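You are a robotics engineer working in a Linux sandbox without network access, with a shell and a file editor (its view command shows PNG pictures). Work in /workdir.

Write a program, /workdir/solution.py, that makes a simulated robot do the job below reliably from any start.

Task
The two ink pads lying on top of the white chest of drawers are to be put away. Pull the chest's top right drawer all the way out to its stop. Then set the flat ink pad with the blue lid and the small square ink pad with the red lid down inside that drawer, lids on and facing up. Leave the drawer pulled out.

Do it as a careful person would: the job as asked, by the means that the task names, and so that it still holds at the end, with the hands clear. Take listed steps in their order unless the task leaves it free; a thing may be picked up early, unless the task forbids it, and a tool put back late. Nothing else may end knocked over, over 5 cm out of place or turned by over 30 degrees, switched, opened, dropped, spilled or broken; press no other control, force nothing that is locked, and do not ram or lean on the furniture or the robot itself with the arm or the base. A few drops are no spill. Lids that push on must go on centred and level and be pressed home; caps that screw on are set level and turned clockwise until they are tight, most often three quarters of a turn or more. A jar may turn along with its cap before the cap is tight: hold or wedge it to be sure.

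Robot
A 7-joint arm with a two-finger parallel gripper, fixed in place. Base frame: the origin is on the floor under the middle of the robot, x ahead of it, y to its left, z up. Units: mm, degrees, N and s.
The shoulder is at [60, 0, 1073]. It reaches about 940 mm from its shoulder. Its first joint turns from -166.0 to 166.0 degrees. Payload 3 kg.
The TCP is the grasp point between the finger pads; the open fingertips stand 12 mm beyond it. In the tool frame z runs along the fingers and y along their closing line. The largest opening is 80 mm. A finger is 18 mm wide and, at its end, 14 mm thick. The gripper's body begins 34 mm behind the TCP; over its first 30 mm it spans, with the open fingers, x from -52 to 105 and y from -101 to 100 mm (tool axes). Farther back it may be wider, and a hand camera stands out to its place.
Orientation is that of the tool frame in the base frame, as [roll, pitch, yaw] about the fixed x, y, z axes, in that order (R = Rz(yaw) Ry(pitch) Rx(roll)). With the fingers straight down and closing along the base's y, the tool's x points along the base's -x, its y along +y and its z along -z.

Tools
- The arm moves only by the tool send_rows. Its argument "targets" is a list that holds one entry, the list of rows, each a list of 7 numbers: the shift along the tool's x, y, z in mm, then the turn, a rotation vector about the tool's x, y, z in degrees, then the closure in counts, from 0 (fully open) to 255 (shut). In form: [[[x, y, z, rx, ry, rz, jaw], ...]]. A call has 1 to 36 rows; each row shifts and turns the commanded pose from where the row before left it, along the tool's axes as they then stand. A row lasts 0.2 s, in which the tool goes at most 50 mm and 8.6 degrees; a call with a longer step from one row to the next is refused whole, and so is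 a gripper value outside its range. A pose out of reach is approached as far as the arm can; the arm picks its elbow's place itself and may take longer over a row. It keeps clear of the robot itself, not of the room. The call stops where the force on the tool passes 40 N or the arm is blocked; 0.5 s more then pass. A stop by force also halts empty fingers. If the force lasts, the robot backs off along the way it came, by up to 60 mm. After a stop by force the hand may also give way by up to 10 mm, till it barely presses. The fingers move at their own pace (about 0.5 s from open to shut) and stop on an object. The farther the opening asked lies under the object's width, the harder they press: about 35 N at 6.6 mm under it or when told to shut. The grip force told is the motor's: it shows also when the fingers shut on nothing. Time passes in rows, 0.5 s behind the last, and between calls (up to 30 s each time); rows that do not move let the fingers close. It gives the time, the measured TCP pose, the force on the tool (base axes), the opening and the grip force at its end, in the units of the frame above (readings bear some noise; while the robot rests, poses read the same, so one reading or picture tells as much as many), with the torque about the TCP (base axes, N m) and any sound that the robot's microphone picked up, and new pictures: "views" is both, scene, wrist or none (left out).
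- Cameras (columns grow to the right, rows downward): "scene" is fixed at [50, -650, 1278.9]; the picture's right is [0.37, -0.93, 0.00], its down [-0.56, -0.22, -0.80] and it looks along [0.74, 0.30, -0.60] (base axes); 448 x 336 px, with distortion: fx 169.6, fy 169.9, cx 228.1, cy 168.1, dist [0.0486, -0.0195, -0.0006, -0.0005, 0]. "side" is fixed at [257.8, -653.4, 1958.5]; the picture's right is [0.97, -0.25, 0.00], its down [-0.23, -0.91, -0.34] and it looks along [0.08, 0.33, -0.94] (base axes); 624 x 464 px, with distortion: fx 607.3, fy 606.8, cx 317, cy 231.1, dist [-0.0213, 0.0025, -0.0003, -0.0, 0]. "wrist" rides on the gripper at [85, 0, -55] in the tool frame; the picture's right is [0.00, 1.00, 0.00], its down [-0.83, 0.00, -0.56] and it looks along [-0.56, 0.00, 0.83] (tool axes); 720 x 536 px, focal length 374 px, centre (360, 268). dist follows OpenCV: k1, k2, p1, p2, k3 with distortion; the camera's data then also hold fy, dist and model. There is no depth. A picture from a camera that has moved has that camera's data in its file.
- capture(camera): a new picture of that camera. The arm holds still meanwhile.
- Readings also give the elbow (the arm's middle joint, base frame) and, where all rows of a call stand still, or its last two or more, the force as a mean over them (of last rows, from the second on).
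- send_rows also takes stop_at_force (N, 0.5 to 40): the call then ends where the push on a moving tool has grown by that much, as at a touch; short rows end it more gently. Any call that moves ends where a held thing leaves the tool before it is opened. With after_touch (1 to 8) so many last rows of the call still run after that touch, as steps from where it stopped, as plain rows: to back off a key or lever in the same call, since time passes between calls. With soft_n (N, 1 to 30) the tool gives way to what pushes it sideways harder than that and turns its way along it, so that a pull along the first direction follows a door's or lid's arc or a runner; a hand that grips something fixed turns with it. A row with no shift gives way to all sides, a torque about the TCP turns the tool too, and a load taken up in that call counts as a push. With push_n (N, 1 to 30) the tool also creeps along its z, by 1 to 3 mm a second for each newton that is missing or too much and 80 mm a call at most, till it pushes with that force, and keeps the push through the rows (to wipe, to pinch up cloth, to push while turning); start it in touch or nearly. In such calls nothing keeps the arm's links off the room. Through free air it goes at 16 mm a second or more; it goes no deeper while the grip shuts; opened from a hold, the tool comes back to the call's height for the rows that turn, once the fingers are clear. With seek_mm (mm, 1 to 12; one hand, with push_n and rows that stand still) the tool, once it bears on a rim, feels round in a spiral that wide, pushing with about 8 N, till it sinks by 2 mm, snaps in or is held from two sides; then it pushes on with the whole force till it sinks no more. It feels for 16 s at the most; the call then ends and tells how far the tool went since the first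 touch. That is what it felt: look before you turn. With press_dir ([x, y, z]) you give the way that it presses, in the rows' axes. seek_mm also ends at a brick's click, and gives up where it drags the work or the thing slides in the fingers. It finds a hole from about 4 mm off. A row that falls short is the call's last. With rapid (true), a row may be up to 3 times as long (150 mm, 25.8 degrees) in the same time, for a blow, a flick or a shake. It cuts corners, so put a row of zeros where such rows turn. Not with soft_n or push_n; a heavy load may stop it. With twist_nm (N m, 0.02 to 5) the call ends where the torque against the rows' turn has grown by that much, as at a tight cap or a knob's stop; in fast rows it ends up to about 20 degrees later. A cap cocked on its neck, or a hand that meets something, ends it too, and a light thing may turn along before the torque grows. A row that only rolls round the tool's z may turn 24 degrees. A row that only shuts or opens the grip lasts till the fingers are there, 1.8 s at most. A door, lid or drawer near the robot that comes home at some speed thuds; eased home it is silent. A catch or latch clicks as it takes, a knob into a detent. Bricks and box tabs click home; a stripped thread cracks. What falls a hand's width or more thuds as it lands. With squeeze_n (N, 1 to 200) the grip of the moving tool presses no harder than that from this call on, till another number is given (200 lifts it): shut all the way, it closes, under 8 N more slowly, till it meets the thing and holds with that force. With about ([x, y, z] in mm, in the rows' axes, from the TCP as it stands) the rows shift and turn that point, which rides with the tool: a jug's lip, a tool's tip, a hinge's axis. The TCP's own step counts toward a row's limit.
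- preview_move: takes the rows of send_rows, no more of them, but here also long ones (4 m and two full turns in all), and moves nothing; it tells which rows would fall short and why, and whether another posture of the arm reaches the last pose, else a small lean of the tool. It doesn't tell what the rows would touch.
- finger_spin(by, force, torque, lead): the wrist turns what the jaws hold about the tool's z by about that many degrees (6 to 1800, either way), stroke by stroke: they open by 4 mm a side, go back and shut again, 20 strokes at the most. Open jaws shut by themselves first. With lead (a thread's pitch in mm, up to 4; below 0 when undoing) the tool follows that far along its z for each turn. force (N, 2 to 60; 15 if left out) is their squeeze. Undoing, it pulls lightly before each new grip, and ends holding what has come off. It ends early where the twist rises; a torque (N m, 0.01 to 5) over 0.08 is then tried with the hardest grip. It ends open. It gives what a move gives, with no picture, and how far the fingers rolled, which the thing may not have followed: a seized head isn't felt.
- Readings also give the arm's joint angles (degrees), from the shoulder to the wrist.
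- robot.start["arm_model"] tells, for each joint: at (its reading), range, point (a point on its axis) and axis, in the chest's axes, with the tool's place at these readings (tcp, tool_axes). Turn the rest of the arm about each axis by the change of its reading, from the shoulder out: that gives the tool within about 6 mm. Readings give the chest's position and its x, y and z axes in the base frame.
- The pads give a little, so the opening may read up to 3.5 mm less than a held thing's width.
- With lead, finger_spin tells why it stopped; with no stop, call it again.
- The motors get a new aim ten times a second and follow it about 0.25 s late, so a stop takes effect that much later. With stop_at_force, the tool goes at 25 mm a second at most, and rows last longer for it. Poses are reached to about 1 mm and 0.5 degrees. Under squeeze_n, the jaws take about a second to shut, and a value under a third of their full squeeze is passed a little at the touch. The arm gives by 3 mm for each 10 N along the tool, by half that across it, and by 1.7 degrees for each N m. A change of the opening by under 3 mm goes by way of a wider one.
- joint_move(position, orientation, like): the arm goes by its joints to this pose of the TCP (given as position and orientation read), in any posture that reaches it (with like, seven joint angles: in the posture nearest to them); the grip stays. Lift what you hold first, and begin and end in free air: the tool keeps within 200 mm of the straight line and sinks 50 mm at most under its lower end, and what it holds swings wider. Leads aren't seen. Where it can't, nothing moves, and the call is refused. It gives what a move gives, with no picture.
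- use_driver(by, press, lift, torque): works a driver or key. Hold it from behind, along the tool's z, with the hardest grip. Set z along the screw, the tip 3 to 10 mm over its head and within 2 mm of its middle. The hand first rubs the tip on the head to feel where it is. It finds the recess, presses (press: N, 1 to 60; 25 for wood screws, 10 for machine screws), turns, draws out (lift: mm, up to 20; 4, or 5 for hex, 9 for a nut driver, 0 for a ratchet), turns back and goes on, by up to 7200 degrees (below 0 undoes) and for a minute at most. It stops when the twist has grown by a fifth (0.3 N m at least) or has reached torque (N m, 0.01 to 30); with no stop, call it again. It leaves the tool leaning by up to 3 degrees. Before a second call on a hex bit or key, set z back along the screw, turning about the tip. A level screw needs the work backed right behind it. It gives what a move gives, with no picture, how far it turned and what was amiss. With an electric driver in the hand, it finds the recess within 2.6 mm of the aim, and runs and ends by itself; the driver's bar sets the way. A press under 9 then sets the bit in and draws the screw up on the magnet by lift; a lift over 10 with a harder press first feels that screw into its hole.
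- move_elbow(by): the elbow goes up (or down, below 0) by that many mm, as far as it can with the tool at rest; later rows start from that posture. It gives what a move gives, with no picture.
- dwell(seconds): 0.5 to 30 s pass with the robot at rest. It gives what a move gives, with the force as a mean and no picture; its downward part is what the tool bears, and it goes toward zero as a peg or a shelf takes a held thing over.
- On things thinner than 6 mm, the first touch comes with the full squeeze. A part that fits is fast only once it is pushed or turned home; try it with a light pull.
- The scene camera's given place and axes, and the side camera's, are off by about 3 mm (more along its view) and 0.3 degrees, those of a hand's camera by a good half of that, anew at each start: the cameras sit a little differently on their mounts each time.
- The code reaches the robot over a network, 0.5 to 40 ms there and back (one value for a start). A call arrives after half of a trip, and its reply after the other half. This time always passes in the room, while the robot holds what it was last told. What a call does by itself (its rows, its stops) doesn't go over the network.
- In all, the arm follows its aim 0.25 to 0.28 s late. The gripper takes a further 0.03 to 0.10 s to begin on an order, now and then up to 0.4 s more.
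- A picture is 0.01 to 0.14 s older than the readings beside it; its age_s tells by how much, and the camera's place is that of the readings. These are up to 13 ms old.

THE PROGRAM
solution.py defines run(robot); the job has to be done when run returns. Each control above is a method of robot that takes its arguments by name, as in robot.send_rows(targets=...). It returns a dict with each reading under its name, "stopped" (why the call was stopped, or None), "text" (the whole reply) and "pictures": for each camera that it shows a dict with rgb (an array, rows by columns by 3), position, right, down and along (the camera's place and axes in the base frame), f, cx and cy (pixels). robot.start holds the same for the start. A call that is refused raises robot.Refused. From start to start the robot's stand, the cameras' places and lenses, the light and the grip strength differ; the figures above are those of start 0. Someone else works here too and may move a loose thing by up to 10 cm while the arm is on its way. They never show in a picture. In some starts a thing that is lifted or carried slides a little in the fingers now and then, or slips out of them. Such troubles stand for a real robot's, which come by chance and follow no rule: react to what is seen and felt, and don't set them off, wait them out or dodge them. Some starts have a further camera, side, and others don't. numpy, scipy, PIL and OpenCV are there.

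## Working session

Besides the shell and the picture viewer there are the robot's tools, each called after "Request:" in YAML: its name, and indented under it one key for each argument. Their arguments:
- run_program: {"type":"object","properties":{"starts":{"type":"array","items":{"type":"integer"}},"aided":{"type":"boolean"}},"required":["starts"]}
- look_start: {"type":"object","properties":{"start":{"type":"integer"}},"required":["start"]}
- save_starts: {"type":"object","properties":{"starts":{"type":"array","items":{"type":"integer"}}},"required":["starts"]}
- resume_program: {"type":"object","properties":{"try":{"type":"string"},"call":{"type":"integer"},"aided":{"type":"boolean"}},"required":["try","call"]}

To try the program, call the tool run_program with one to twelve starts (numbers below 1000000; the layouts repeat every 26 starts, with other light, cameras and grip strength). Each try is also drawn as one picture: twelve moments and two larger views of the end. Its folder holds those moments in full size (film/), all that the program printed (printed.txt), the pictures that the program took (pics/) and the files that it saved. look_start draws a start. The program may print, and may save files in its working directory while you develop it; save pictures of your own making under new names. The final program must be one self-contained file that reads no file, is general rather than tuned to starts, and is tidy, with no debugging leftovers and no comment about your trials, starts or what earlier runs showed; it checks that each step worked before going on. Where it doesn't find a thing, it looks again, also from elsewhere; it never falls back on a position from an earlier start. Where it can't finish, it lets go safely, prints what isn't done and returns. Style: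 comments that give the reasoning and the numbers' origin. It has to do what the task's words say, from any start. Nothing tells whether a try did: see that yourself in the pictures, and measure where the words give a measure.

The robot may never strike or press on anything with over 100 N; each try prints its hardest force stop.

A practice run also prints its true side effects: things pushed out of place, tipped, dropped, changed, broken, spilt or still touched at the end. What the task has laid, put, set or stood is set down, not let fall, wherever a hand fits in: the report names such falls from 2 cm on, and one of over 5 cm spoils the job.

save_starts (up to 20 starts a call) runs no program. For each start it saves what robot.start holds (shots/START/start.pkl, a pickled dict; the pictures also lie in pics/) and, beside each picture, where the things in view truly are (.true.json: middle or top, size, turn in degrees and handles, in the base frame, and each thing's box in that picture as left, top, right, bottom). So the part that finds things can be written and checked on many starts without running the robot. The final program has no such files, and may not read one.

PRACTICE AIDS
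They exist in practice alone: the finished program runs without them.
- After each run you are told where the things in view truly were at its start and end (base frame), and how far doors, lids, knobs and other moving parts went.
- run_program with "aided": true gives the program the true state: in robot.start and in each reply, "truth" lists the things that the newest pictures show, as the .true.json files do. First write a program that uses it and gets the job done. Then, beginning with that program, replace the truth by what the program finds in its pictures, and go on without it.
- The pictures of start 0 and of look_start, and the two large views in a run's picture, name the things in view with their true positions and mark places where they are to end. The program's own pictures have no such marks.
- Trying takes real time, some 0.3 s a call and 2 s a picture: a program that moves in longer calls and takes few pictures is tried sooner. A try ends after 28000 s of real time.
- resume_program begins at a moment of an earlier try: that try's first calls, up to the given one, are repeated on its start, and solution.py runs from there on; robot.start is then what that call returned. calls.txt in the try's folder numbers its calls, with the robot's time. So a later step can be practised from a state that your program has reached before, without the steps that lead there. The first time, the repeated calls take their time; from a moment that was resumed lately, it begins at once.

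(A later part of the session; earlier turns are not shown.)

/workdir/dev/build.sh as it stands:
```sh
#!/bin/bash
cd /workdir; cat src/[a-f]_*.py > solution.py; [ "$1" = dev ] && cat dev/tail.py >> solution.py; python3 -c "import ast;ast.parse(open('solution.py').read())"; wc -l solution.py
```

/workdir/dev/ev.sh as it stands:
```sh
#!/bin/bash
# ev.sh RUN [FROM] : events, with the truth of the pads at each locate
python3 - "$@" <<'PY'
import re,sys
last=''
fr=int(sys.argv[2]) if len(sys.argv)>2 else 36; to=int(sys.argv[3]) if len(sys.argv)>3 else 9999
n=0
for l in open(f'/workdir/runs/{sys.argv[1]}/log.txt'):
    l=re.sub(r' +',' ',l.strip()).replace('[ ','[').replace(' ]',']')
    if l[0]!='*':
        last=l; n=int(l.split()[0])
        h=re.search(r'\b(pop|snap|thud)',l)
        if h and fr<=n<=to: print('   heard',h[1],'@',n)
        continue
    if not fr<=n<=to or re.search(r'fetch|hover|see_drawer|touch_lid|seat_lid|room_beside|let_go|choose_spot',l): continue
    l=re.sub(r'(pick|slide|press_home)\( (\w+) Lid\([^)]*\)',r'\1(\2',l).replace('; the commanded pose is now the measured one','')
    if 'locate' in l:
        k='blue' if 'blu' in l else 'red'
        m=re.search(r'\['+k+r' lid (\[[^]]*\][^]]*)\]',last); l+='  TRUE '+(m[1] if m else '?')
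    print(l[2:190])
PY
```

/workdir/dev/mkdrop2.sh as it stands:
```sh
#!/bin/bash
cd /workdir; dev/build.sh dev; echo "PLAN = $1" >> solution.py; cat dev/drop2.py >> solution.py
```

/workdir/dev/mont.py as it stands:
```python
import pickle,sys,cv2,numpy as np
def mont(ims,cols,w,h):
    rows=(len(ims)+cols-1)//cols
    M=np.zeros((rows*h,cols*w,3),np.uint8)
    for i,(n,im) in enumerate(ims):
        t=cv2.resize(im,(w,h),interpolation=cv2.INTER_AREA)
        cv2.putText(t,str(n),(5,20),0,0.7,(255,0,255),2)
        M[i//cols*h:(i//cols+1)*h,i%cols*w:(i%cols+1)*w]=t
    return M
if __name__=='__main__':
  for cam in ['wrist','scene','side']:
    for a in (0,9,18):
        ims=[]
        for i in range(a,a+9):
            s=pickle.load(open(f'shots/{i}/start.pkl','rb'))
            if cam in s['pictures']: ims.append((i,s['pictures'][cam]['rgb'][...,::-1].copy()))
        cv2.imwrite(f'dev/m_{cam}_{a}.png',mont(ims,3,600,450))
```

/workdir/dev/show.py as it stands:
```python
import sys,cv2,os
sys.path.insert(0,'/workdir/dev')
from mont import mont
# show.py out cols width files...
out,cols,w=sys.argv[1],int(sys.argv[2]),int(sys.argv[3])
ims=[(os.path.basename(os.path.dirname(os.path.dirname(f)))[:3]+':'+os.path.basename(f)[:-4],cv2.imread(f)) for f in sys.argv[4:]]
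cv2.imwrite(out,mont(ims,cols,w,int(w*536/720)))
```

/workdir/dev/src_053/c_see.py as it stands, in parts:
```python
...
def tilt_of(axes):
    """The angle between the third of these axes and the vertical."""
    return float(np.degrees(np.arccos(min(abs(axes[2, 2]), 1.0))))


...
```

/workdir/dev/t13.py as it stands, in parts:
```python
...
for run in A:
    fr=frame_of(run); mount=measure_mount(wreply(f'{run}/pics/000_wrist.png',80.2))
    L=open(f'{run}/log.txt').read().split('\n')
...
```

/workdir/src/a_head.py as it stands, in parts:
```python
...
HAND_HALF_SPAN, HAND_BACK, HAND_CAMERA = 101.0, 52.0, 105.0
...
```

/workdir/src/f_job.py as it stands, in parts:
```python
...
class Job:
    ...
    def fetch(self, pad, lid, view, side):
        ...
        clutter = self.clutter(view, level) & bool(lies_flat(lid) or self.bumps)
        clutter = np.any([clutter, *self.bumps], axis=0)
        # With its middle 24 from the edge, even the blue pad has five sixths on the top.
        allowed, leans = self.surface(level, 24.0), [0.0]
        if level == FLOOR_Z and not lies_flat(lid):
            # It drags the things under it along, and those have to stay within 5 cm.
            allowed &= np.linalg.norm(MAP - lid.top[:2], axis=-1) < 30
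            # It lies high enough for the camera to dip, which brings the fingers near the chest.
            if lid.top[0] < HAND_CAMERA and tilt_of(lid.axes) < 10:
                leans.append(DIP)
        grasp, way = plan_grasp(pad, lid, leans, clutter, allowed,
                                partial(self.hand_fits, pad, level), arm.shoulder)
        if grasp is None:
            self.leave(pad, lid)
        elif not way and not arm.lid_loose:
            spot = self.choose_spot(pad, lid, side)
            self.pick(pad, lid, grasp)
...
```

Request:
run_program:
  starts: [4,6,5]
  aided: true

```text
start 4: the program ran to its end; ended at 306 s after 170 calls; force stops 0; side effects: none; picture: runs/055_start4/film.png
truly, at the start (base frame, mm): top right craft chest drawer middle [490.0, -680.0, 735.0], slid to 0.0 (shut 0.0, open 343.0); blue ink pad middle [681.0, -341.0, 867.0], turned -135.0 degrees; red ink cube middle [488.0, -530.0, 867.0], turned -135.0 degrees; red ink cube lid middle [488.0, -530.0, 874.0], turned -135.0 degrees; blue ink pad lid middle [681.0, -341.0, 874.0], turned -135.0 degrees; bundle of envelopes middle [629.0, -516.0, 867.0], turned -131.0 degrees; kitchen scale tare button middle [352.0, -690.0, 879.0], slid to -0.0 (shut 0.0, open 2.0)
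truly, at the end (base frame, mm): top right craft chest drawer middle [248.0, -437.0, 735.0], slid to 342.9 (shut 0.0, open 343.0); blue ink pad middle [258.0, -347.0, 707.0], turned 136.0 degrees; top right craft chest drawer inside top [288.0, -477.0, 699.0], turned -135.0 degrees; red ink cube middle [213.0, -439.0, 707.0], turned -134.0 degrees; red ink cube lid middle [213.0, -439.0, 713.0], turned -134.0 degrees; blue ink pad lid middle [258.0, -347.0, 713.0], turned 136.0 degrees; pink ink pad lid middle [309.0, -437.0, 713.0], turned -132.0 degrees; orange ink pad lid middle [234.0, -509.0, 713.0], turned -138.0 degrees; kitchen scale tare button middle [352.0, -690.0, 879.0], slid to -0.0 (shut 0.0, open 2.0); pink ink pad middle [309.0, -437.0, 707.0], turned -132.0 degrees; orange ink pad middle [234.0, -509.0, 707.0], turned -138.0 degrees; brown ink pad lid middle [375.0, -513.0, 713.0], turned -135.0 degrees; purple ink pad lid middle [306.0, -579.0, 713.0], turned -132.0 degrees; brown ink pad middle [375.0, -513.0, 707.0], turned -135.0 degrees; purple ink pad middle [306.0, -579.0, 707.0], turned -132.0 degrees; kitchen scale middle [453.0, -707.0, 869.0], turned -132.0 degrees
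truly, parts that move: top right craft chest drawer slides from 0 (shut) to 343 (open) mm: 0 at the start, 0 to 343 on the way, 342.9 at the end; kitchen scale tare button slides from 0 (shut) to 2 (open) mm: -0 at the start, -0 to -0 on the way, -0 at the end; second right craft chest drawer slides from 0 (shut) to 343 (open) mm: 0 at the start, 0 to 0 on the way, 0 at the end; stamp press lid turns from 0 (shut) to 178 (open) degrees: -0 at the start, -0 to -0 on the way, -0 at the end; top left craft chest drawer slides from 0 (shut) to 343 (open) mm: 0 at the start, 0 to 0 on the way, 0 at the end; third right craft chest drawer slides from 0 (shut) to 343 (open) mm: 0 at the start, 0 to 0 on the way, 0 at the end; spray bottle trigger turns from 0 (shut) to 20 (open) degrees: -0 at the start, -0 to -0 on the way, -0 at the end; second left craft chest drawer slides from 0 (shut) to 343 (open) mm: 0 at the start, 0 to 0 on the way, 0 at the end
Trying again: forced drop.
Trying again: forced drop.
Both ink pads lie in the drawer, and the drawer is out at its stop.

start 6: the program ran to its end; ended at 312 s after 178 calls; force stops 0; side effects: none; picture: runs/055_start6/film.png
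truly, at the start (base frame, mm): top right craft chest drawer middle [827.0, -84.0, 735.0], slid to 0.0 (shut 0.0, open 343.0); blue ink pad middle [722.0, 290.0, 867.0], turned -90.0 degrees; red ink cube middle [720.0, 20.0, 867.0], turned -90.0 degrees; kitchen scale tare button middle [737.0, -189.0, 879.0], slid to -0.0 (shut 0.0, open 2.0)
truly, at the end (base frame, mm): top right craft chest drawer middle [484.0, -84.0, 735.0], slid to 342.9 (shut 0.0, open 343.0); blue ink pad middle [431.0, -13.0, 707.0], turned -179.0 degrees; top right craft chest drawer inside top [541.0, -84.0, 699.0], turned -90.0 degrees; red ink cube middle [453.0, -108.0, 707.0], turned -90.0 degrees; red ink cube lid middle [453.0, -108.0, 713.0], turned -90.0 degrees; blue ink pad lid middle [431.0, -13.0, 713.0], turned -179.0 degrees; pink ink pad lid middle [527.0, -42.0, 713.0], turned -87.0 degrees; orange ink pad lid middle [526.0, -144.0, 713.0], turned -93.0 degrees; kitchen scale tare button middle [737.0, -189.0, 879.0], slid to -0.0 (shut 0.0, open 2.0); pink ink pad middle [527.0, -42.0, 707.0], turned -87.0 degrees; orange ink pad middle [526.0, -144.0, 707.0], turned -93.0 degrees; brown ink pad lid middle [627.0, -43.0, 713.0], turned -90.0 degrees; purple ink pad lid middle [626.0, -144.0, 713.0], turned -87.0 degrees; brown ink pad middle [627.0, -43.0, 707.0], turned -90.0 degrees; purple ink pad middle [626.0, -144.0, 707.0], turned -87.0 degrees; kitchen scale middle [820.0, -130.0, 869.0], turned -87.0 degrees
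truly, parts that move: top right craft chest drawer slides from 0 (shut) to 343 (open) mm: 0 at the start, 0 to 343 on the way, 342.9 at the end; kitchen scale tare button slides from 0 (shut) to 2 (open) mm: -0 at the start, -0 to -0 on the way, -0 at the end; second right craft chest drawer slides from 0 (shut) to 343 (open) mm: 0 at the start, 0 to 0 on the way, 0 at the end; stamp press lid turns from 0 (shut) to 178 (open) degrees: -0 at the start, -0 to -0 on the way, -0 at the end; top left craft chest drawer slides from 0 (shut) to 343 (open) mm: 0 at the start, 0 to 0 on the way, 0 at the end; third right craft chest drawer slides from 0 (shut) to 343 (open) mm: 0 at the start, 0 to 0 on the way, 0 at the end; second left craft chest drawer slides from 0 (shut) to 343 (open) mm: 0 at the start, 0 to 0 on the way, 0 at the end
Trying again: forced drop.
Trying again: forced drop.
Going on without it: the hand cannot get at the red ink pad.
Both ink pads lie in the drawer, and the drawer is out at its stop.

start 5: the program ran to its end; ended at 347 s after 199 calls; force stops 0; side effects: none; picture: runs/055_start5/film.png
truly, at the start (base frame, mm): top right craft chest drawer middle [715.0, 596.0, 735.0], slid to 0.0 (shut 0.0, open 343.0)
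truly, at the end (base frame, mm): top right craft chest drawer middle [472.0, 354.0, 735.0], slid to 342.9 (shut 0.0, open 343.0); blue ink pad middle [385.0, 367.0, 707.0], turned -135.0 degrees; top right craft chest drawer inside top [513.0, 394.0, 699.0], turned -45.0 degrees; red ink cube lid middle [465.0, 311.0, 713.0], turned -45.0 degrees; blue ink pad lid middle [385.0, 367.0, 713.0], turned -135.0 degrees; pink ink pad lid middle [473.0, 414.0, 713.0], turned -42.0 degrees; orange ink pad lid middle [544.0, 341.0, 713.0], turned -48.0 degrees; kitchen scale tare button middle [726.0, 458.0, 879.0], slid to -0.0 (shut 0.0, open 2.0); pink ink pad middle [473.0, 414.0, 707.0], turned -42.0 degrees; orange ink pad middle [544.0, 341.0, 707.0], turned -48.0 degrees; brown ink pad lid middle [546.0, 484.0, 713.0], turned -45.0 degrees; purple ink pad lid middle [615.0, 412.0, 713.0], turned -42.0 degrees; brown ink pad middle [546.0, 484.0, 707.0], turned -45.0 degrees; purple ink pad middle [615.0, 412.0, 707.0], turned -42.0 degrees; kitchen scale middle [742.0, 559.0, 869.0], turned -42.0 degrees; bundle of envelopes middle [552.0, 735.0, 867.0], turned -41.0 degrees
truly, parts that move: top right craft chest drawer slides from 0 (shut) to 343 (open) mm: 0 at the start, 0 to 343 on the way, 342.9 at the end; kitchen scale tare button slides from 0 (shut) to 2 (open) mm: -0 at the start, -0 to -0 on the way, -0 at the end; second right craft chest drawer slides from 0 (shut) to 343 (open) mm: 0 at the start, 0 to 0 on the way, 0 at the end; stamp press lid turns from 0 (shut) to 178 (open) degrees: -0 at the start, -0 to -0 on the way, -0 at the end; top left craft chest drawer slides from 0 (shut) to 343 (open) mm: 0 at the start, 0 to 0 on the way, 0 at the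 end; third right craft chest drawer slides from 0 (shut) to 343 (open) mm: 0 at the start, 0 to 0 on the way, 0 at the end; second left craft chest drawer slides from 0 (shut) to 343 (open) mm: 0 at the start, 0 to 0 on the way, 0 at the end
Trying again: forced drop.
Trying again: the blue ink pad slipped from the fingers.
Trying again: a move was stopped: stopped in row 1: the held thing left the tool; the commanded pose is now the measured one.
Both ink pads lie in the drawer, and the drawer is out at its stop.
```

```bash
cd /workdir && for s in 4 6 5; do dev/ev.sh 055_start$s 50; echo; done
```

```text
@59 locate( blu) -> (Lid([86.9 -48.9 738.6],180.0,tilt 0.0) )  TRUE [88.9 -48.9 733.] y180 t0
plan -> ((360.0 0.0) ([86. -22.]))
@64 press_home(blu [-0.9 26.9]) -> True
@69 locate( blu) -> (Lid([84.6 -22. 738.8],0.0,tilt 0.0) )  TRUE [86.1 -22.1 733.] y180 t0
plan -> ((0.0 0.0) ())
@80 pick(blu (0.0 0.0)) -> None
@82 slippage( blu (0.0 0.0)) -> [-1.3 0.6]
@86 slippage( blu (0.0 0.0)) -> [-1.1 0.9]
@88 carry( blu (0.0 0.0) [236. -24.]) -> None
@92 locate( blu) -> (Lid([238.3 -24.5 719.],0.7,tilt 0.0) )  TRUE [236.7 -24.2 713.] y1 t0
@99 press_home(blu (0.0 -52.0)) -> True
@104 locate( blu) -> (Lid([238.7 -71.6 719.],0.9,tilt 0.0) )  TRUE [237.4 -71.6 713.] y1 t0
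@104 put_away( blu) -> True
@108 locate( red) -> (Lid([-54.2 -104.6 880.],89.5,tilt 0.0) )  TRUE [-54.6 -104.7 874.] y90 t0
plan -> ((179.5 0.0) ())
@117 pick(red (179.5 0.0)) -> None
@130 locate( red) -> (Lid([48.6 23. 743.3],87.6,tilt 0.0) )  TRUE [48.7 23.9 733.] y-92 t0
plan -> ((357.6 -22.0) ())
@143 pick(red (357.6 -22.0)) -> None
@145 slippage( red (357.6 -22.0)) -> [0. 0.]
@149 slippage( red (357.6 -22.0)) -> [0. 0.]
@151 carry( red (357.6 -22.0) [214. 24.]) -> None
@155 locate( red) -> (Lid([208.6 23.8 719.],0.5,tilt 0.0) )  TRUE [207.1 23.8 713.] y91 t0
@161 press_home(red (0.0 0.0)) -> True
@167 locate( red) -> (Lid([206.8 25.4 719.],0.6,tilt 0.0) )  TRUE [204.2 25.3 713.] y91 t0
@167 put_away( red) -> True
@170 check() -> ()

   heard thud @ 55
@60 locate( blu) -> (Lid([87.3 -45.3 738.6],-179.9,tilt 0.0) )  TRUE [89. -46. 733.] y-180 t0
plan -> ((0.1 0.0) ([88. -22.]))
@65 press_home(blu [0.7 23.3]) -> True
@70 locate( blu) -> (Lid([86.3 -21.7 738.9],180.0,tilt 0.0) )  TRUE [89. -22. 733.] y-180 t0
plan -> ((360.0 0.0) ())
@81 pick(blu (360.0 0.0)) -> None
@83 slippage( blu (360.0 0.0)) -> [0.5 1.6]
@88 slippage( blu (360.0 0.0)) -> [0.5 1.6]
@90 carry( blu (360.0 0.0) [236. -24.]) -> None
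@94 locate( blu) -> (Lid([237.6 -22.3 719.],0.5,tilt 0.0) )  TRUE [236. -21.9 713.] y0 t0
@101 press_home(blu (0.0 -54.0)) -> True
@106 locate( blu) -> (Lid([236.9 -71.6 719.],0.9,tilt 0.0) )  TRUE [235. -71.9 713.] y1 t0
@106 put_away( blu) -> True
@109 locate( red) -> (Lid([-53.3 -105.3 880.],90.2,tilt 0.0) )  TRUE [-54. -105. 874.] y90 t0
plan -> ((180.2 0.0) ())
@120 pick(red (180.2 0.0)) -> None
@134 locate( red) -> (Lid([45.8 21.8 747.9],88.1,tilt 14.9) )  TRUE [46. 23. 733.] y-91 t0
plan -> (None ())
@134 leave( red Lid([45.8 21.8 747.9],88.1,tilt 14.9)) !! the hand cannot get at the red ink pad
@134 put_away( red) -> False
@137 check() -> ()
@140 locate( red) -> (Lid([45.6 22.3 742.7],178.6,tilt 0.0) )  TRUE [46. 23. 733.] y-91 t0
plan -> ((358.6 -22.0) ())
@151 pick(red (358.6 -22.0)) -> None
@153 slippage( red (358.6 -22.0)) -> [0. 0.]
@158 slippage( red (358.6 -22.0)) -> [0. 0.]
@160 carry( red (358.6 -22.0) [214. 24.]) -> None
@164 locate( red) -> (Lid([214.9 22.7 719.],180.0,tilt 0.0) )  TRUE [213. 23.1 713.] y90 t0
@170 press_home(red (0.0 0.0)) -> True
@175 locate( red) -> (Lid([215. 23.2 719.],180.0,tilt 0.0) )  TRUE [213. 23.1 713.] y90 t0
@175 put_away( red) -> True
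@178 check() -> ()

@52 locate( blu) -> (Lid([-23.5 -282.4 880.],90.1,tilt 0.0) )  TRUE [-23.5 -282.8 874.] y90 t0
plan -> ((90.1 0.0) ())
@63 pick(blu (90.1 0.0)) -> None
   heard thud @ 69
@73 locate( blu) -> (Lid([82.9 -45.6 738.9],180.0,tilt 0.0) )  TRUE [84.4 -45.8 733.] y-180 t0
plan -> ((360.0 0.0) ([82. -22.]))
@79 press_home(blu [-0.9 23.6]) -> True
@84 locate( blu) -> (Lid([80.1 -22.7 738.7],180.0,tilt 0.0) )  TRUE [81.5 -23.2 733.] y-180 t0
plan -> ((360.0 0.0) ())
@94 pick(blu (360.0 0.0)) -> None
@96 slippage( blu (360.0 0.0)) !! the blue ink pad slipped from the fingers
@96 carry( blu (360.0 0.0) [236. -24.]) !! the blue ink pad slipped from the fingers
@101 locate( blu) -> (Lid([83.4 -23.9 739.1],178.7,tilt 0.0) )  TRUE [85.1 -23.9 733.] y179 t0
plan -> ((358.7 0.0) ())
@111 pick(blu (358.7 0.0)) -> None
@113 slippage( blu (358.7 0.0)) -> [-0.5 2.]
@117 slippage( blu (358.7 0.0)) -> [0.6 3.3]
@119 carry( blu (358.7 0.0) [236. -24.]) -> None
@124 locate( blu) -> (Lid([235.1 -24.8 719.],0.2,tilt 0.0) )  TRUE [234.3 -24.4 713.] y0 t0
@131 press_home(blu (0.0 -52.0)) -> True
@136 locate( blu) -> (Lid([233.9 -71.6 719.],0.3,tilt 0.0) )  TRUE [232.9 -71.1 713.] y0 t0
@136 put_away( blu) -> True
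@140 locate( red) -> (Lid([-55.2 -104.3 880.],0.5,tilt 0.0) )  TRUE [-55.6 -103.9 874.] y90 t0
plan -> ((180.5 0.0) ())
@151 pick(red (180.5 0.0)) -> None
@158 locate( red) -> (Lid([-58.2 -102.2 880.],94.6,tilt 0.0) )  TRUE [-58.4 -102.5 874.] y95 t0
plan -> ((184.6 0.0) ())
@168 pick(red (184.6 0.0)) -> None
@170 slippage( red (184.6 0.0)) -> [0. 0.]
@176 slippage( red (184.6 0.0)) -> [0. 0.]
@178 carry( red (184.6 0.0) [216. 24.]) -> None
@183 locate( red) -> (Lid([219.4 24.6 719.],90.1,tilt 0.0) )  TRUE [218. 24.4 713.] y90 t0
@189 press_home(red (0.0 0.0)) -> True
@195 locate( red) -> (Lid([217.6 24.8 719.],0.2,tilt 0.0) )  TRUE [215.8 25.1 713.] y90 t0
@195 put_away( red) -> True
@199 check() -> ()
```

```bash
cd /workdir && python3 - <<'E'
def sub(f,a,b):
    s=open(f).read(); assert s.count(a)==1,(f,a,s.count(a)); open(f,'w').write(s.replace(a,b))
sub('src/f_job.py','''if lid.top[0] < HAND_CAMERA and tilt_of(lid.axes) < 10:''','''if lid.top[0] < HAND_CAMERA:''')
E
for r in 054_start6 054_start5 047_start3119 034_start919 053_start5; do echo $r; ls runs/$r/pics/*wrist.png | sed 's#.*/##; s/_wrist.png//' | tr '\n' ' '; echo; done; dev/ev.sh 054_start6 100;  dev/ev.sh 054_start5 135; dev/ev.sh 047_start3119 70 90
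```

```text
054_start6
000 002 005 007 010 034 049 053 056 058 068 079 083 087 095 098 106 120 124 127 130 140 149 153 155 158 160 162 164 168 170 172 175 177 179 
054_start5
000 002 005 008 010 030 045 049 051 067 071 073 084 095 106 110 114 128 131 135 144 146 153 166 171 173 176 184 194 196 198 201 203 205 208 211 213 215 217 220 222 
047_start3119
000 003 006 008 011 030 045 048 051 054 057 074 077 080 090 098 102 104 107 109 111 115 117 120 129 134 141 154 170 183 186 190 192 194 197 199 201 
034_start919
000 003 006 008 011 029 044 048 050 065 069 072 081 088 095 109 113 116 118 128 137 142 144 147 149 151 154 157 159 162 164 166 168 
053_start5
000 003 006 008 011 030 045 049 051 066 070 072 082 090 094 096 099 101 103 107 109 112 121 128 133 135 138 140 142 145 148 150 153 155 157 161 163 165 167 170 172 
@102 locate( red) -> (Lid([-53.2 -105.3 880.],0.1,tilt 0.0) )  TRUE [-53.8 -105.1 874.] y90 t0
plan -> (180.1 ())
@113 pick(red 180.1) -> None
@115 slippage( red) -> [0. 0.]
   heard thud @ 119
@119 carry( red [236. 24.]) !! a move was stopped: forced drop
@129 survey() -> None F([666.2 -85.],179.97)
@135 locate( red) !! the red ink pad was not found lying lid up  TRUE ?
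@135 put_away( red) -> False
@137 check() -> (red)
@142 survey() -> None F([666.2 -85.],179.97)
@148 locate( red) !! the red ink pad was not found lying lid up  TRUE ?
@148 put_away( red) -> False
@150 check() -> (red)
@137 locate( blu) -> (Lid([235.6 -72.2 719.],179.9,tilt 0.0) )  TRUE [235. -72.6 713.] y-180 t0
@137 put_away( blu) -> True
@141 locate( red) -> (Lid([-54.6 -104.5 880.],0.2,tilt 0.0) )  TRUE [-54.9 -104.1 874.] y90 t0
plan -> (180.2 ())
@151 pick(red 180.2) -> None
@153 slippage( red) -> [-0.7 2.4]
   heard thud @ 157
@157 carry( red [218. 24.]) !! a move was stopped: forced drop
@166 survey() -> None F([600.6 481.6],224.93)
@172 locate( red) !! the red ink pad was not found lying lid up  TRUE [99.1 82.8 718.] y85 t90
@172 put_away( red) -> False
@174 check() -> (red)
@179 survey() -> None F([600.6 481.6],224.93)
@185 locate( red) !! the red ink pad was not found lying lid up  TRUE [99.1 82.8 718.] y85 t90
@185 put_away( red) -> False
@187 check() -> (red)
@70 pick(blu 90.2) -> None
@72 slippage( blu) -> [-0.3 1.3]
   heard thud @ 75
@75 carry( blu [236. -24.]) !! a move was stopped: stopped in row 5: the held thing left the tool
@84 survey() -> None F([636.3 445.5],224.78)
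@90 locate( blu) !! the blue ink pad was not found lying lid up  TRUE ?
@90 put_away( blu) -> False
```

```bash
cd /workdir/runs && python3 ../dev/show.py ../dev/v.png 3 540 054_start6/pics/149_wrist.png 054_start6/pics/153_wrist.png 054_start5/pics/194_wrist.png 054_start5/pics/196_wrist.png 047_start3119/pics/098_wrist.png 047_start3119/pics/102_wrist.png 034_start919/pics/137_wrist.png 034_start919/pics/168_wrist.png 053_start5/pics/172_wrist.png
```

```text
(no output)
```

View /workdir/dev/v.png

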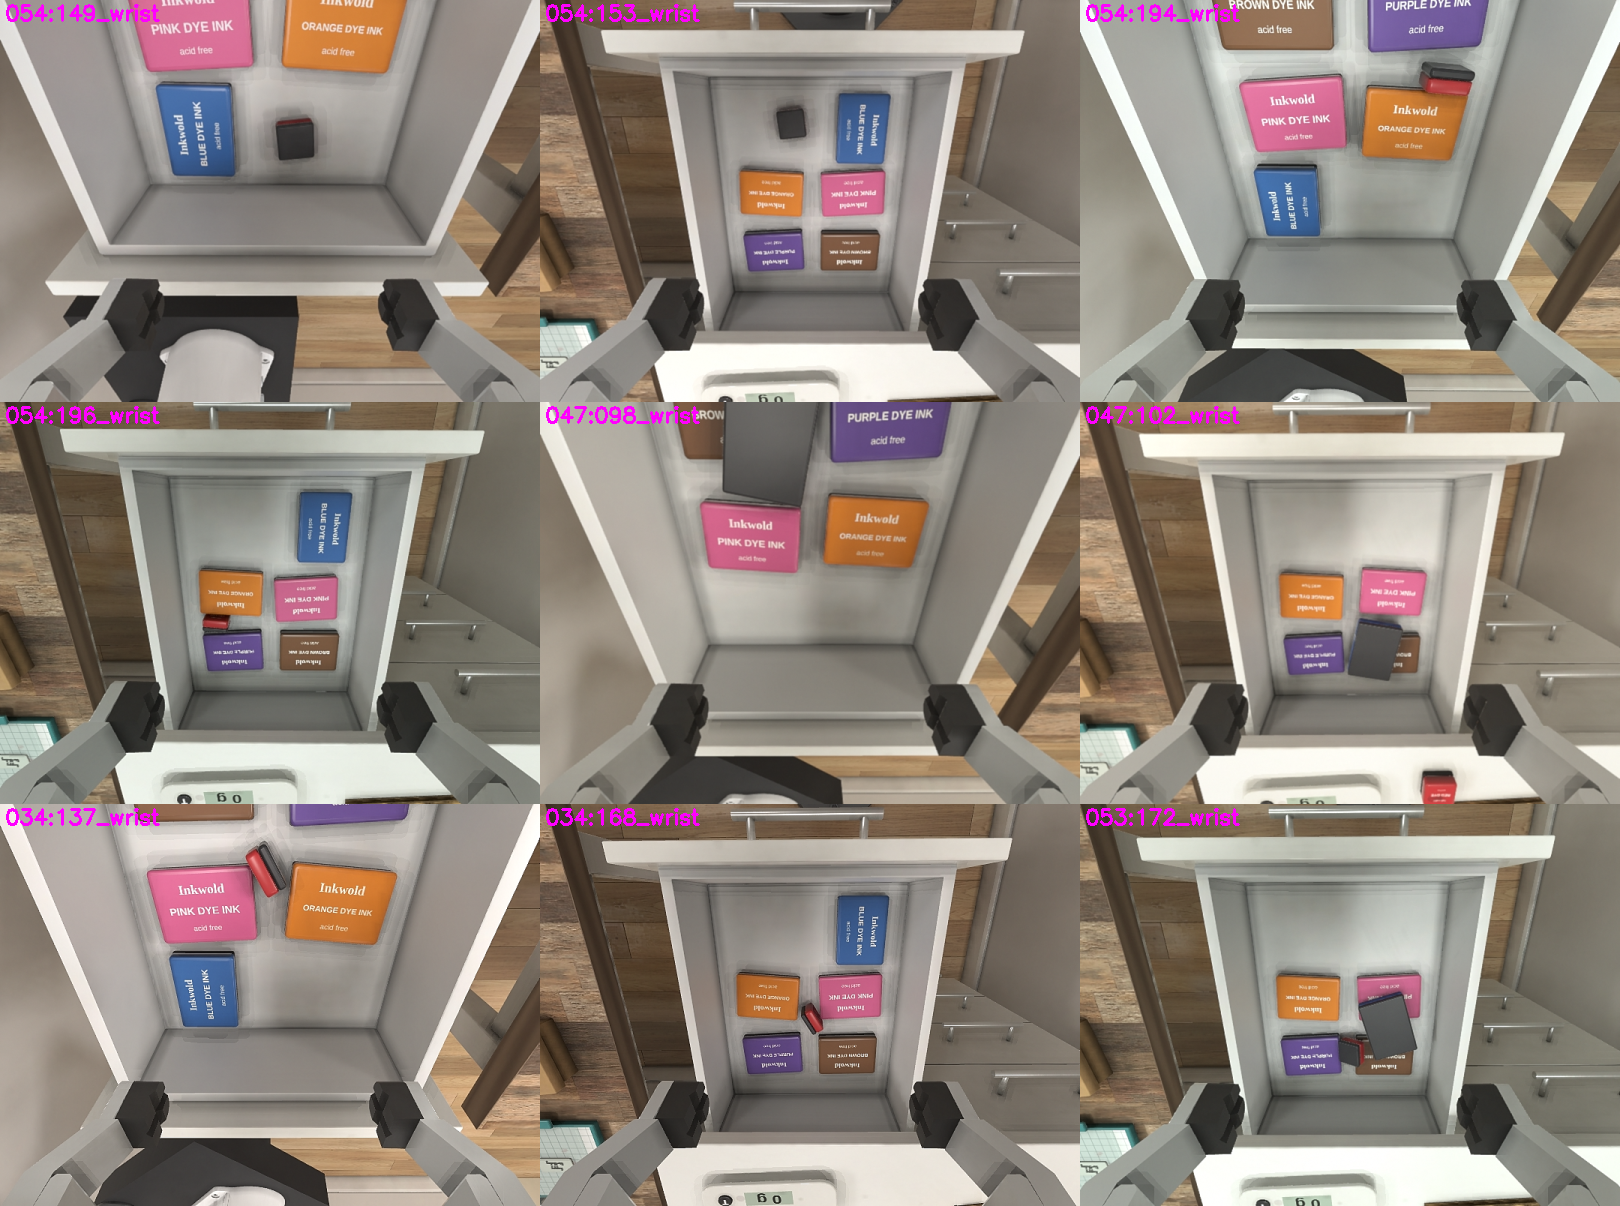

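```bash
cd /workdir && dev/mkdrop2.sh "['edge','box']"
```

```text
1303 solution.py
```

Request:
run_program:
  starts: [0,2,9,15,7,16]
  aided: true

```text
start 0: the program ran to its end; ended at 179 s after 94 calls; force stops 0; side effects: ink red was dropped, not set down; ink blue was dropped, not set down; picture: runs/056_start0/film.png
truly, at the start (base frame, mm): top right craft chest drawer middle [490.0, -680.0, 735.0], slid to 0.0 (shut 0.0, open 343.0); blue ink pad middle [681.0, -341.0, 867.0], turned -135.0 degrees; red ink cube middle [488.0, -530.0, 867.0], turned -135.0 degrees; red ink cube lid middle [488.0, -530.0, 874.0], turned -135.0 degrees; kitchen scale tare button middle [352.0, -690.0, 879.0], slid to -0.0 (shut 0.0, open 2.0)
truly, at the end (base frame, mm): top right craft chest drawer middle [248.0, -437.0, 735.0], slid to 343.0 (shut 0.0, open 343.0); blue ink pad middle [368.0, -514.0, 726.0], turned -69.0 degrees; top right craft chest drawer inside top [288.0, -477.0, 699.0], turned -135.0 degrees; red ink cube middle [281.0, -606.0, 726.0], turned 16.0 degrees; pink ink pad lid middle [295.0, -402.0, 713.0], turned -129.0 degrees; orange ink pad lid middle [235.0, -509.0, 713.0], turned -138.0 degrees; pink ink pad middle [295.0, -402.0, 707.0], turned -129.0 degrees; kitchen scale tare button middle [352.0, -690.0, 879.0], slid to -0.0 (shut 0.0, open 2.0); orange ink pad middle [235.0, -509.0, 707.0], turned -138.0 degrees; blue ink pad lid middle [368.0, -514.0, 733.0], turned -69.0 degrees; red ink cube lid middle [281.0, -606.0, 733.0], turned 16.0 degrees; purple ink pad lid middle [305.0, -580.0, 713.0], turned -132.0 degrees; brown ink pad lid middle [392.0, -494.0, 713.0], turned -135.0 degrees;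 purple ink pad middle [305.0, -580.0, 707.0], turned -132.0 degrees; brown ink pad middle [392.0, -494.0, 707.0], turned -135.0 degrees; kitchen scale middle [453.0, -707.0, 869.0], turned -132.0 degrees
truly, parts that move: top right craft chest drawer slides from 0 (shut) to 343 (open) mm: 0 at the start, 0 to 343 on the way, 343 at the end; kitchen scale tare button slides from 0 (shut) to 2 (open) mm: -0 at the start, -0 to -0 on the way, -0 at the end; second right craft chest drawer slides from 0 (shut) to 343 (open) mm: 0 at the start, 0 to 0 on the way, 0 at the end; stamp press lid turns from 0 (shut) to 178 (open) degrees: -0 at the start, -0 to -0 on the way, -0 at the end; top left craft chest drawer slides from 0 (shut) to 343 (open) mm: 0 at the start, 0 to 0 on the way, 0 at the end; third right craft chest drawer slides from 0 (shut) to 343 (open) mm: 0 at the start, 0 to 0 on the way, 0 at the end; spray bottle trigger turns from 0 (shut) to 20 (open) degrees: -0 at the start, -0 to -0 on the way, -0 at the end; second left craft chest drawer slides from 0 (shut) to 343 (open) mm: 0 at the start, 0 to 0 on the way, 0 at the end
forced drop row 11 of 12 [-45.5 -80.1 913.4]
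Trying again: a move was stopped: forced drop.
Going on without it: the hand cannot get at the blue ink pad.
forced drop row 4 of 5 [ 58.2  22.3 913.2]
Trying again: a move was stopped: forced drop.
Going on without it: the hand cannot get at the red ink pad.
Going on without it: the hand cannot get at the blue ink pad.
Going on without it: the hand cannot get at the red ink pad.
Not done: putting the blue ink pad away.
Not done: putting the red ink pad away.

start 2: the program ran to its end; ended at 491 s after 266 calls; force stops 0; side effects: none; picture: runs/056_start2/film.png
truly, at the start (base frame, mm): top right craft chest drawer middle [827.0, -84.0, 735.0], slid to 0.0 (shut 0.0, open 343.0); blue ink pad middle [723.0, 290.0, 867.0], turned -90.0 degrees; kitchen scale tare button middle [737.0, -190.0, 879.0], slid to -0.0 (shut 0.0, open 2.0); gift box lid middle [575.0, -460.0, 816.0], turned -84.0 degrees; red ink cube lid middle [720.0, 20.0, 874.0], turned -90.0 degrees; gift box middle [575.0, -460.0, 800.0], turned -84.0 degrees
truly, at the end (base frame, mm): top right craft chest drawer middle [484.0, -84.0, 735.0], slid to 342.8 (shut 0.0, open 343.0); blue ink pad middle [431.0, -13.0, 707.0], turned -180.0 degrees; top right craft chest drawer inside top [541.0, -84.0, 699.0], turned -90.0 degrees; red ink cube middle [442.0, -104.0, 707.0], turned -90.0 degrees; red ink cube lid middle [442.0, -104.0, 713.0], turned -90.0 degrees; blue ink pad lid middle [431.0, -13.0, 713.0], turned -180.0 degrees; pink ink pad lid middle [534.0, -10.0, 714.0], turned -88.0 degrees; kitchen scale tare button middle [737.0, -190.0, 879.0], slid to -0.0 (shut 0.0, open 2.0); orange ink pad lid middle [529.0, -164.0, 713.0], turned -85.0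 degrees; pink ink pad middle [534.0, -10.0, 707.0], turned -88.0 degrees; orange ink pad middle [529.0, -164.0, 707.0], turned -85.0 degrees; brown ink pad lid middle [626.0, -22.0, 713.0], turned -90.0 degrees; purple ink pad lid middle [626.0, -144.0, 713.0], turned -87.0 degrees; brown ink pad middle [626.0, -22.0, 707.0], turned -90.0 degrees; purple ink pad middle [626.0, -144.0, 707.0], turned -87.0 degrees; kitchen scale middle [820.0, -130.0, 869.0], turned -87.0 degrees
truly, parts that move: top right craft chest drawer slides from 0 (shut) to 343 (open) mm: 0 at the start, 0 to 343 on the way, 342.8 at the end; kitchen scale tare button slides from 0 (shut) to 2 (open) mm: -0 at the start, -0 to -0 on the way, -0 at the end; second right craft chest drawer slides from 0 (shut) to 343 (open) mm: 0 at the start, 0 to 0 on the way, 0 at the end; stamp press lid turns from 0 (shut) to 178 (open) degrees: -0 at the start, -0 to -0 on the way, -0 at the end; top left craft chest drawer slides from 0 (shut) to 343 (open) mm: 0 at the start, 0 to 0 on the way, 0 at the end; third right craft chest drawer slides from 0 (shut) to 343 (open) mm: 0 at the start, 0 to 0 on the way, 0 at the end; second left craft chest drawer slides from 0 (shut) to 343 (open) mm: 0 at the start, 0 to 0 on the way, 0 at the end
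Trying again: a move was stopped: stopped in row 12: the held thing left the tool; the commanded pose is now the measured one.
forced drop row 5 of 8 [226.3 -25.4 780.4]
Trying again: a move was stopped: forced drop.
Trying again: the lid of the blue ink pad came loose in the grip.
Trying again: a pose was out of reach.
forced drop row 0 of 1 [-45.8 -79.1 915.2]
Trying again: a move was stopped: forced drop.
forced drop row 5 of 7 [215.8  26.4 780.9]
Trying again: a move was stopped: forced drop.
Both ink pads lie in the drawer, and the drawer is out at its stop.

start 9: the program ran to its end; ended at 363 s after 196 calls; force stops 0; side effects: ink red tipped; ink red was dropped, not set down; picture: runs/056_start9/film.png
truly, at the start (base frame, mm): top right craft chest drawer middle [715.0, 596.0, 735.0], slid to 0.0 (shut 0.0, open 343.0); blue ink pad middle [376.0, 787.0, 867.0], turned -45.0 degrees; red ink cube middle [565.0, 594.0, 867.0], turned -45.0 degrees; red ink cube lid middle [565.0, 594.0, 874.0], turned -45.0 degrees; kitchen scale tare button middle [726.0, 458.0, 879.0], slid to -0.0 (shut 0.0, open 2.0)
truly, at the end (base frame, mm): top right craft chest drawer middle [472.0, 354.0, 735.0], slid to 343.0 (shut 0.0, open 343.0); blue ink pad middle [385.0, 366.0, 707.0], turned 45.0 degrees; top right craft chest drawer inside top [513.0, 394.0, 699.0], turned -45.0 degrees; red ink cube middle [425.0, 300.0, 711.0], turned -121.0 degrees; blue ink pad lid middle [385.0, 366.0, 713.0], turned 45.0 degrees; orange ink pad lid middle [546.0, 340.0, 713.0], turned -47.0 degrees; pink ink pad lid middle [457.0, 428.0, 713.0], turned -42.0 degrees; red ink cube lid middle [425.0, 300.0, 705.0], turned -121.0 degrees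; kitchen scale tare button middle [726.0, 458.0, 879.0], slid to -0.0 (shut 0.0, open 2.0); orange ink pad middle [546.0, 340.0, 707.0], turned -47.0 degrees; pink ink pad middle [457.0, 428.0, 707.0], turned -42.0 degrees; purple ink pad lid middle [615.0, 412.0, 713.0], turned -42.0 degrees; brown ink pad lid middle [529.0, 498.0, 713.0], turned -45.0 degrees; purple ink pad middle [615.0, 412.0, 707.0], turned -42.0 degrees; brown ink pad middle [529.0, 498.0, 707.0], turned -45.0 degrees; kitchen scale middle [742.0, 559.0, 869.0], turned -42.0 degrees
truly, parts that move: top right craft chest drawer slides from 0 (shut) to 343 (open) mm: 0 at the start, 0 to 343 on the way, 343 at the end; kitchen scale tare button slides from 0 (shut) to 2 (open) mm: -0 at the start, -0 to -0 on the way, -0 at the end; second right craft chest drawer slides from 0 (shut) to 343 (open) mm: 0 at the start, 0 to 0 on the way, 0 at the end; stamp press lid turns from 0 (shut) to 178 (open) degrees: -0 at the start, -0 to -0 on the way, -0 at the end; top left craft chest drawer slides from 0 (shut) to 343 (open) mm: 0 at the start, 0 to 0 on the way, 0 at the end; third right craft chest drawer slides from 0 (shut) to 343 (open) mm: 0 at the start, 0 to 0 on the way, 0 at the end; second left craft chest drawer slides from 0 (shut) to 343 (open) mm: 0 at the start, 0 to 0 on the way, 0 at the end
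Trying again: a move was stopped: stopped in row 9: the held thing left the tool; the commanded pose is now the measured one.
forced drop row 4 of 8 [207.2 -25.1 795.1]
Trying again: a move was stopped: forced drop.
forced drop row 1 of 5 [ 38.2   4.5 912.7]
Trying again: a move was stopped: forced drop.
forced drop row 5 of 7 [214.4  22.9 778.2]
Trying again: a move was stopped: forced drop.
Going on without it: the red ink pad was not found lying lid up.
Going on without it: the red ink pad was not found lying lid up.
Not done: putting the red ink pad away.

start 15: the program ran to its end; ended at 316 s after 165 calls; force stops 0; side effects: ink red tipped; ink blue tipped; ink pink was pushed out of place; ink red was dropped, not set down; ink blue was dropped, not set down; picture: runs/056_start15/film.png
truly, at the start (base frame, mm): top right craft chest drawer middle [680.0, 561.0, 735.0], slid to 0.0 (shut 0.0, open 343.0); blue ink pad middle [341.0, 752.0, 867.0], turned -45.0 degrees; red ink cube middle [530.0, 559.0, 867.0], turned -45.0 degrees; blue ink pad lid middle [341.0, 752.0, 874.0], turned -45.0 degrees
truly, at the end (base frame, mm): 
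truly, parts that move: top right craft chest drawer slides from 0 (shut) to 343 (open) mm: 0 at the start, 0 to 343 on the way, 343 at the end; kitchen scale tare button slides from 0 (shut) to 2 (open) mm: -0 at the start, -0 to -0 on the way, -0 at the end; second right craft chest drawer slides from 0 (shut) to 343 (open) mm: 0 at the start, 0 to 0 on the way, 0 at the end; stamp press lid turns from 0 (shut) to 178 (open) degrees: -0 at the start, -0 to -0 on the way, -0 at the end; top left craft chest drawer slides from 0 (shut) to 343 (open) mm: 0 at the start, 0 to 0 on the way, 0 at the end; third right craft chest drawer slides from 0 (shut) to 343 (open) mm: 0 at the start, 0 to 0 on the way, 0 at the end; second left craft chest drawer slides from 0 (shut) to 343 (open) mm: 0 at the start, 0 to 0 on the way, 0 at the end
forced drop row 1 of 4 [ 58.4 -24.  914.1]
Trying again: a move was stopped: forced drop.
Going on without it: the blue ink pad was not found lying lid up.
forced drop row 1 of 5 [ 38.3   1.2 912.5]
Trying again: a move was stopped: forced drop.
forced drop row 4 of 7 [203.1  24.5 781.2]
Trying again: a move was stopped: forced drop.
Going on without it: the red ink pad was not found lying lid up.
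Going on without it: the blue ink pad was not found lying lid up.
Going on without it: the red ink pad was not found lying lid up.
Not done: putting the blue ink pad away.
Not done: putting the red ink pad away.

start 7: the program ran to its end; ended at 385 s after 210 calls; force stops 0; side effects: none; picture: runs/056_start7/film.png
truly, at the start (base frame, mm): top right craft chest drawer middle [609.0, 632.0, 735.0], slid to 0.0 (shut 0.0, open 343.0); blue ink pad middle [270.0, 822.0, 867.0], turned -45.0 degrees; red ink cube middle [460.0, 629.0, 867.0], turned -45.0 degrees; red ink cube lid middle [460.0, 629.0, 874.0], turned -45.0 degrees; kitchen scale tare button middle [620.0, 493.0, 879.0], slid to -0.0 (shut 0.0, open 2.0); kitchen scale middle [636.0, 594.0, 869.0], turned -42.0 degrees
truly, at the end (base frame, mm): top right craft chest drawer middle [366.0, 389.0, 735.0], slid to 342.9 (shut 0.0, open 343.0); blue ink pad middle [280.0, 402.0, 707.0], turned 45.0 degrees; top right craft chest drawer inside top [407.0, 429.0, 699.0], turned -45.0 degrees; red ink cube middle [362.0, 350.0, 707.0], turned 135.0 degrees; red ink cube lid middle [362.0, 350.0, 713.0], turned 135.0 degrees; blue ink pad lid middle [280.0, 402.0, 713.0], turned 45.0 degrees; orange ink pad lid middle [438.0, 376.0, 713.0], turned -48.0 degrees; pink ink pad lid middle [352.0, 462.0, 713.0], turned -42.0 degrees; kitchen scale tare button middle [620.0, 493.0, 879.0], slid to -0.0 (shut 0.0, open 2.0); orange ink pad middle [438.0, 376.0, 707.0], turned -48.0 degrees; pink ink pad middle [352.0, 462.0, 707.0], turned -42.0 degrees; purple ink pad lid middle [510.0, 448.0, 713.0], turned -42.0 degrees; brown ink pad lid middle [423.0, 534.0, 713.0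], turned -45.0 degrees; purple ink pad middle [510.0, 448.0, 707.0], turned -42.0 degrees; brown ink pad middle [423.0, 534.0, 707.0], turned -45.0 degrees; kitchen scale middle [636.0, 594.0, 869.0], turned -42.0 degrees
truly, parts that move: top right craft chest drawer slides from 0 (shut) to 343 (open) mm: 0 at the start, 0 to 343 on the way, 342.9 at the end; kitchen scale tare button slides from 0 (shut) to 2 (open) mm: -0 at the start, -0 to -0 on the way, -0 at the end; second right craft chest drawer slides from 0 (shut) to 343 (open) mm: 0 at the start, 0 to 0 on the way, 0 at the end; top left craft chest drawer slides from 0 (shut) to 343 (open) mm: 0 at the start, 0 to 0 on the way, 0 at the end; third right craft chest drawer slides from 0 (shut) to 343 (open) mm: 0 at the start, 0 to 0 on the way, 0 at the end; stamp press lid turns from 0 (shut) to 178 (open) degrees: -0 at the start, -0 to -0 on the way, -0 at the end; second left craft chest drawer slides from 0 (shut) to 343 (open) mm: 0 at the start, 0 to 0 on the way, 0 at the end
Trying again: a move was stopped: stopped in row 2: the held thing left the tool; the commanded pose is now the measured one.
Trying again: a move was stopped: stopped in row 2: the held thing left the tool; the commanded pose is now the measured one.
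forced drop row 1 of 5 [ 39.3   3.2 914.1]
Trying again: a move was stopped: forced drop.
forced drop row 0 of 7 [123.7  24.2 857.3]
Trying again: a move was stopped: forced drop.
Both ink pads lie in the drawer, and the drawer is out at its stop.

start 16: the program ran to its end; ended at 363 s after 200 calls; force stops 0; side effects: none; picture: runs/056_start16/film.png
truly, at the start (base frame, mm): top right craft chest drawer middle [490.0, -680.0, 735.0], slid to 0.0 (shut 0.0, open 343.0); blue ink pad middle [681.0, -341.0, 867.0], turned -135.0 degrees; red ink cube middle [488.0, -530.0, 867.0], turned -135.0 degrees; red ink cube lid middle [488.0, -530.0, 874.0], turned -135.0 degrees; blue ink pad lid middle [681.0, -341.0, 874.0], turned -135.0 degrees; bundle of envelopes middle [629.0, -516.0, 867.0], turned -131.0 degrees
truly, at the end (base frame, mm): top right craft chest drawer middle [248.0, -437.0, 735.0], slid to 342.9 (shut 0.0, open 343.0); blue ink pad middle [257.0, -347.0, 707.0], turned 135.0 degrees; top right craft chest drawer inside top [288.0, -477.0, 699.0], turned -135.0 degrees; red ink cube middle [206.0, -429.0, 707.0], turned 45.0 degrees; red ink cube lid middle [206.0, -429.0, 713.0], turned 45.0 degrees; blue ink pad lid middle [257.0, -347.0, 713.0], turned 135.0 degrees; orange ink pad lid middle [246.0, -496.0, 713.0], turned -138.0 degrees; pink ink pad lid middle [321.0, -423.0, 713.0], turned -132.0 degrees; kitchen scale tare button middle [352.0, -690.0, 879.0], slid to -0.0 (shut 0.0, open 2.0); orange ink pad middle [246.0, -495.0, 707.0], turned -138.0 degrees; pink ink pad middle [321.0, -423.0, 707.0], turned -132.0 degrees; purple ink pad lid middle [305.0, -580.0, 713.0], turned -132.0 degrees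; brown ink pad lid middle [392.0, -493.0, 713.0], turned -135.0 degrees; purple ink pad middle [305.0, -580.0, 707.0], turned -132.0 degrees; brown ink pad middle [392.0, -493.0, 707.0], turned -135.0 degrees; kitchen scale middle [453.0, -707.0, 869.0], turned -132.0 degrees
truly, parts that move: top right craft chest drawer slides from 0 (shut) to 343 (open) mm: 0 at the start, 0 to 343 on the way, 342.9 at the end; kitchen scale tare button slides from 0 (shut) to 2 (open) mm: -0 at the start, -0 to -0 on the way, -0 at the end; second right craft chest drawer slides from 0 (shut) to 343 (open) mm: 0 at the start, 0 to 0 on the way, 0 at the end; stamp press lid turns from 0 (shut) to 178 (open) degrees: -0 at the start, -0 to -0 on the way, -0 at the end; top left craft chest drawer slides from 0 (shut) to 343 (open) mm: 0 at the start, 0 to 0 on the way, 0 at the end; third right craft chest drawer slides from 0 (shut) to 343 (open) mm: 0 at the start, 0 to 0 on the way, 0 at the end; second left craft chest drawer slides from 0 (shut) to 343 (open) mm: 0 at the start, 0 to 0 on the way, 0 at the end
forced drop row 0 of 8 [123.  -24.1 863.9]
Trying again: a move was stopped: forced drop.
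forced drop row 0 of 5 [ 17.3 -17.5 912.5]
Trying again: a move was stopped: forced drop.
forced drop row 2 of 7 [168.4  24.7 818.3]
Trying again: a move was stopped: forced drop.
The lid of the red ink pad was not heard to snap home.
Both ink pads lie in the drawer, and the drawer is out at its stop.
```

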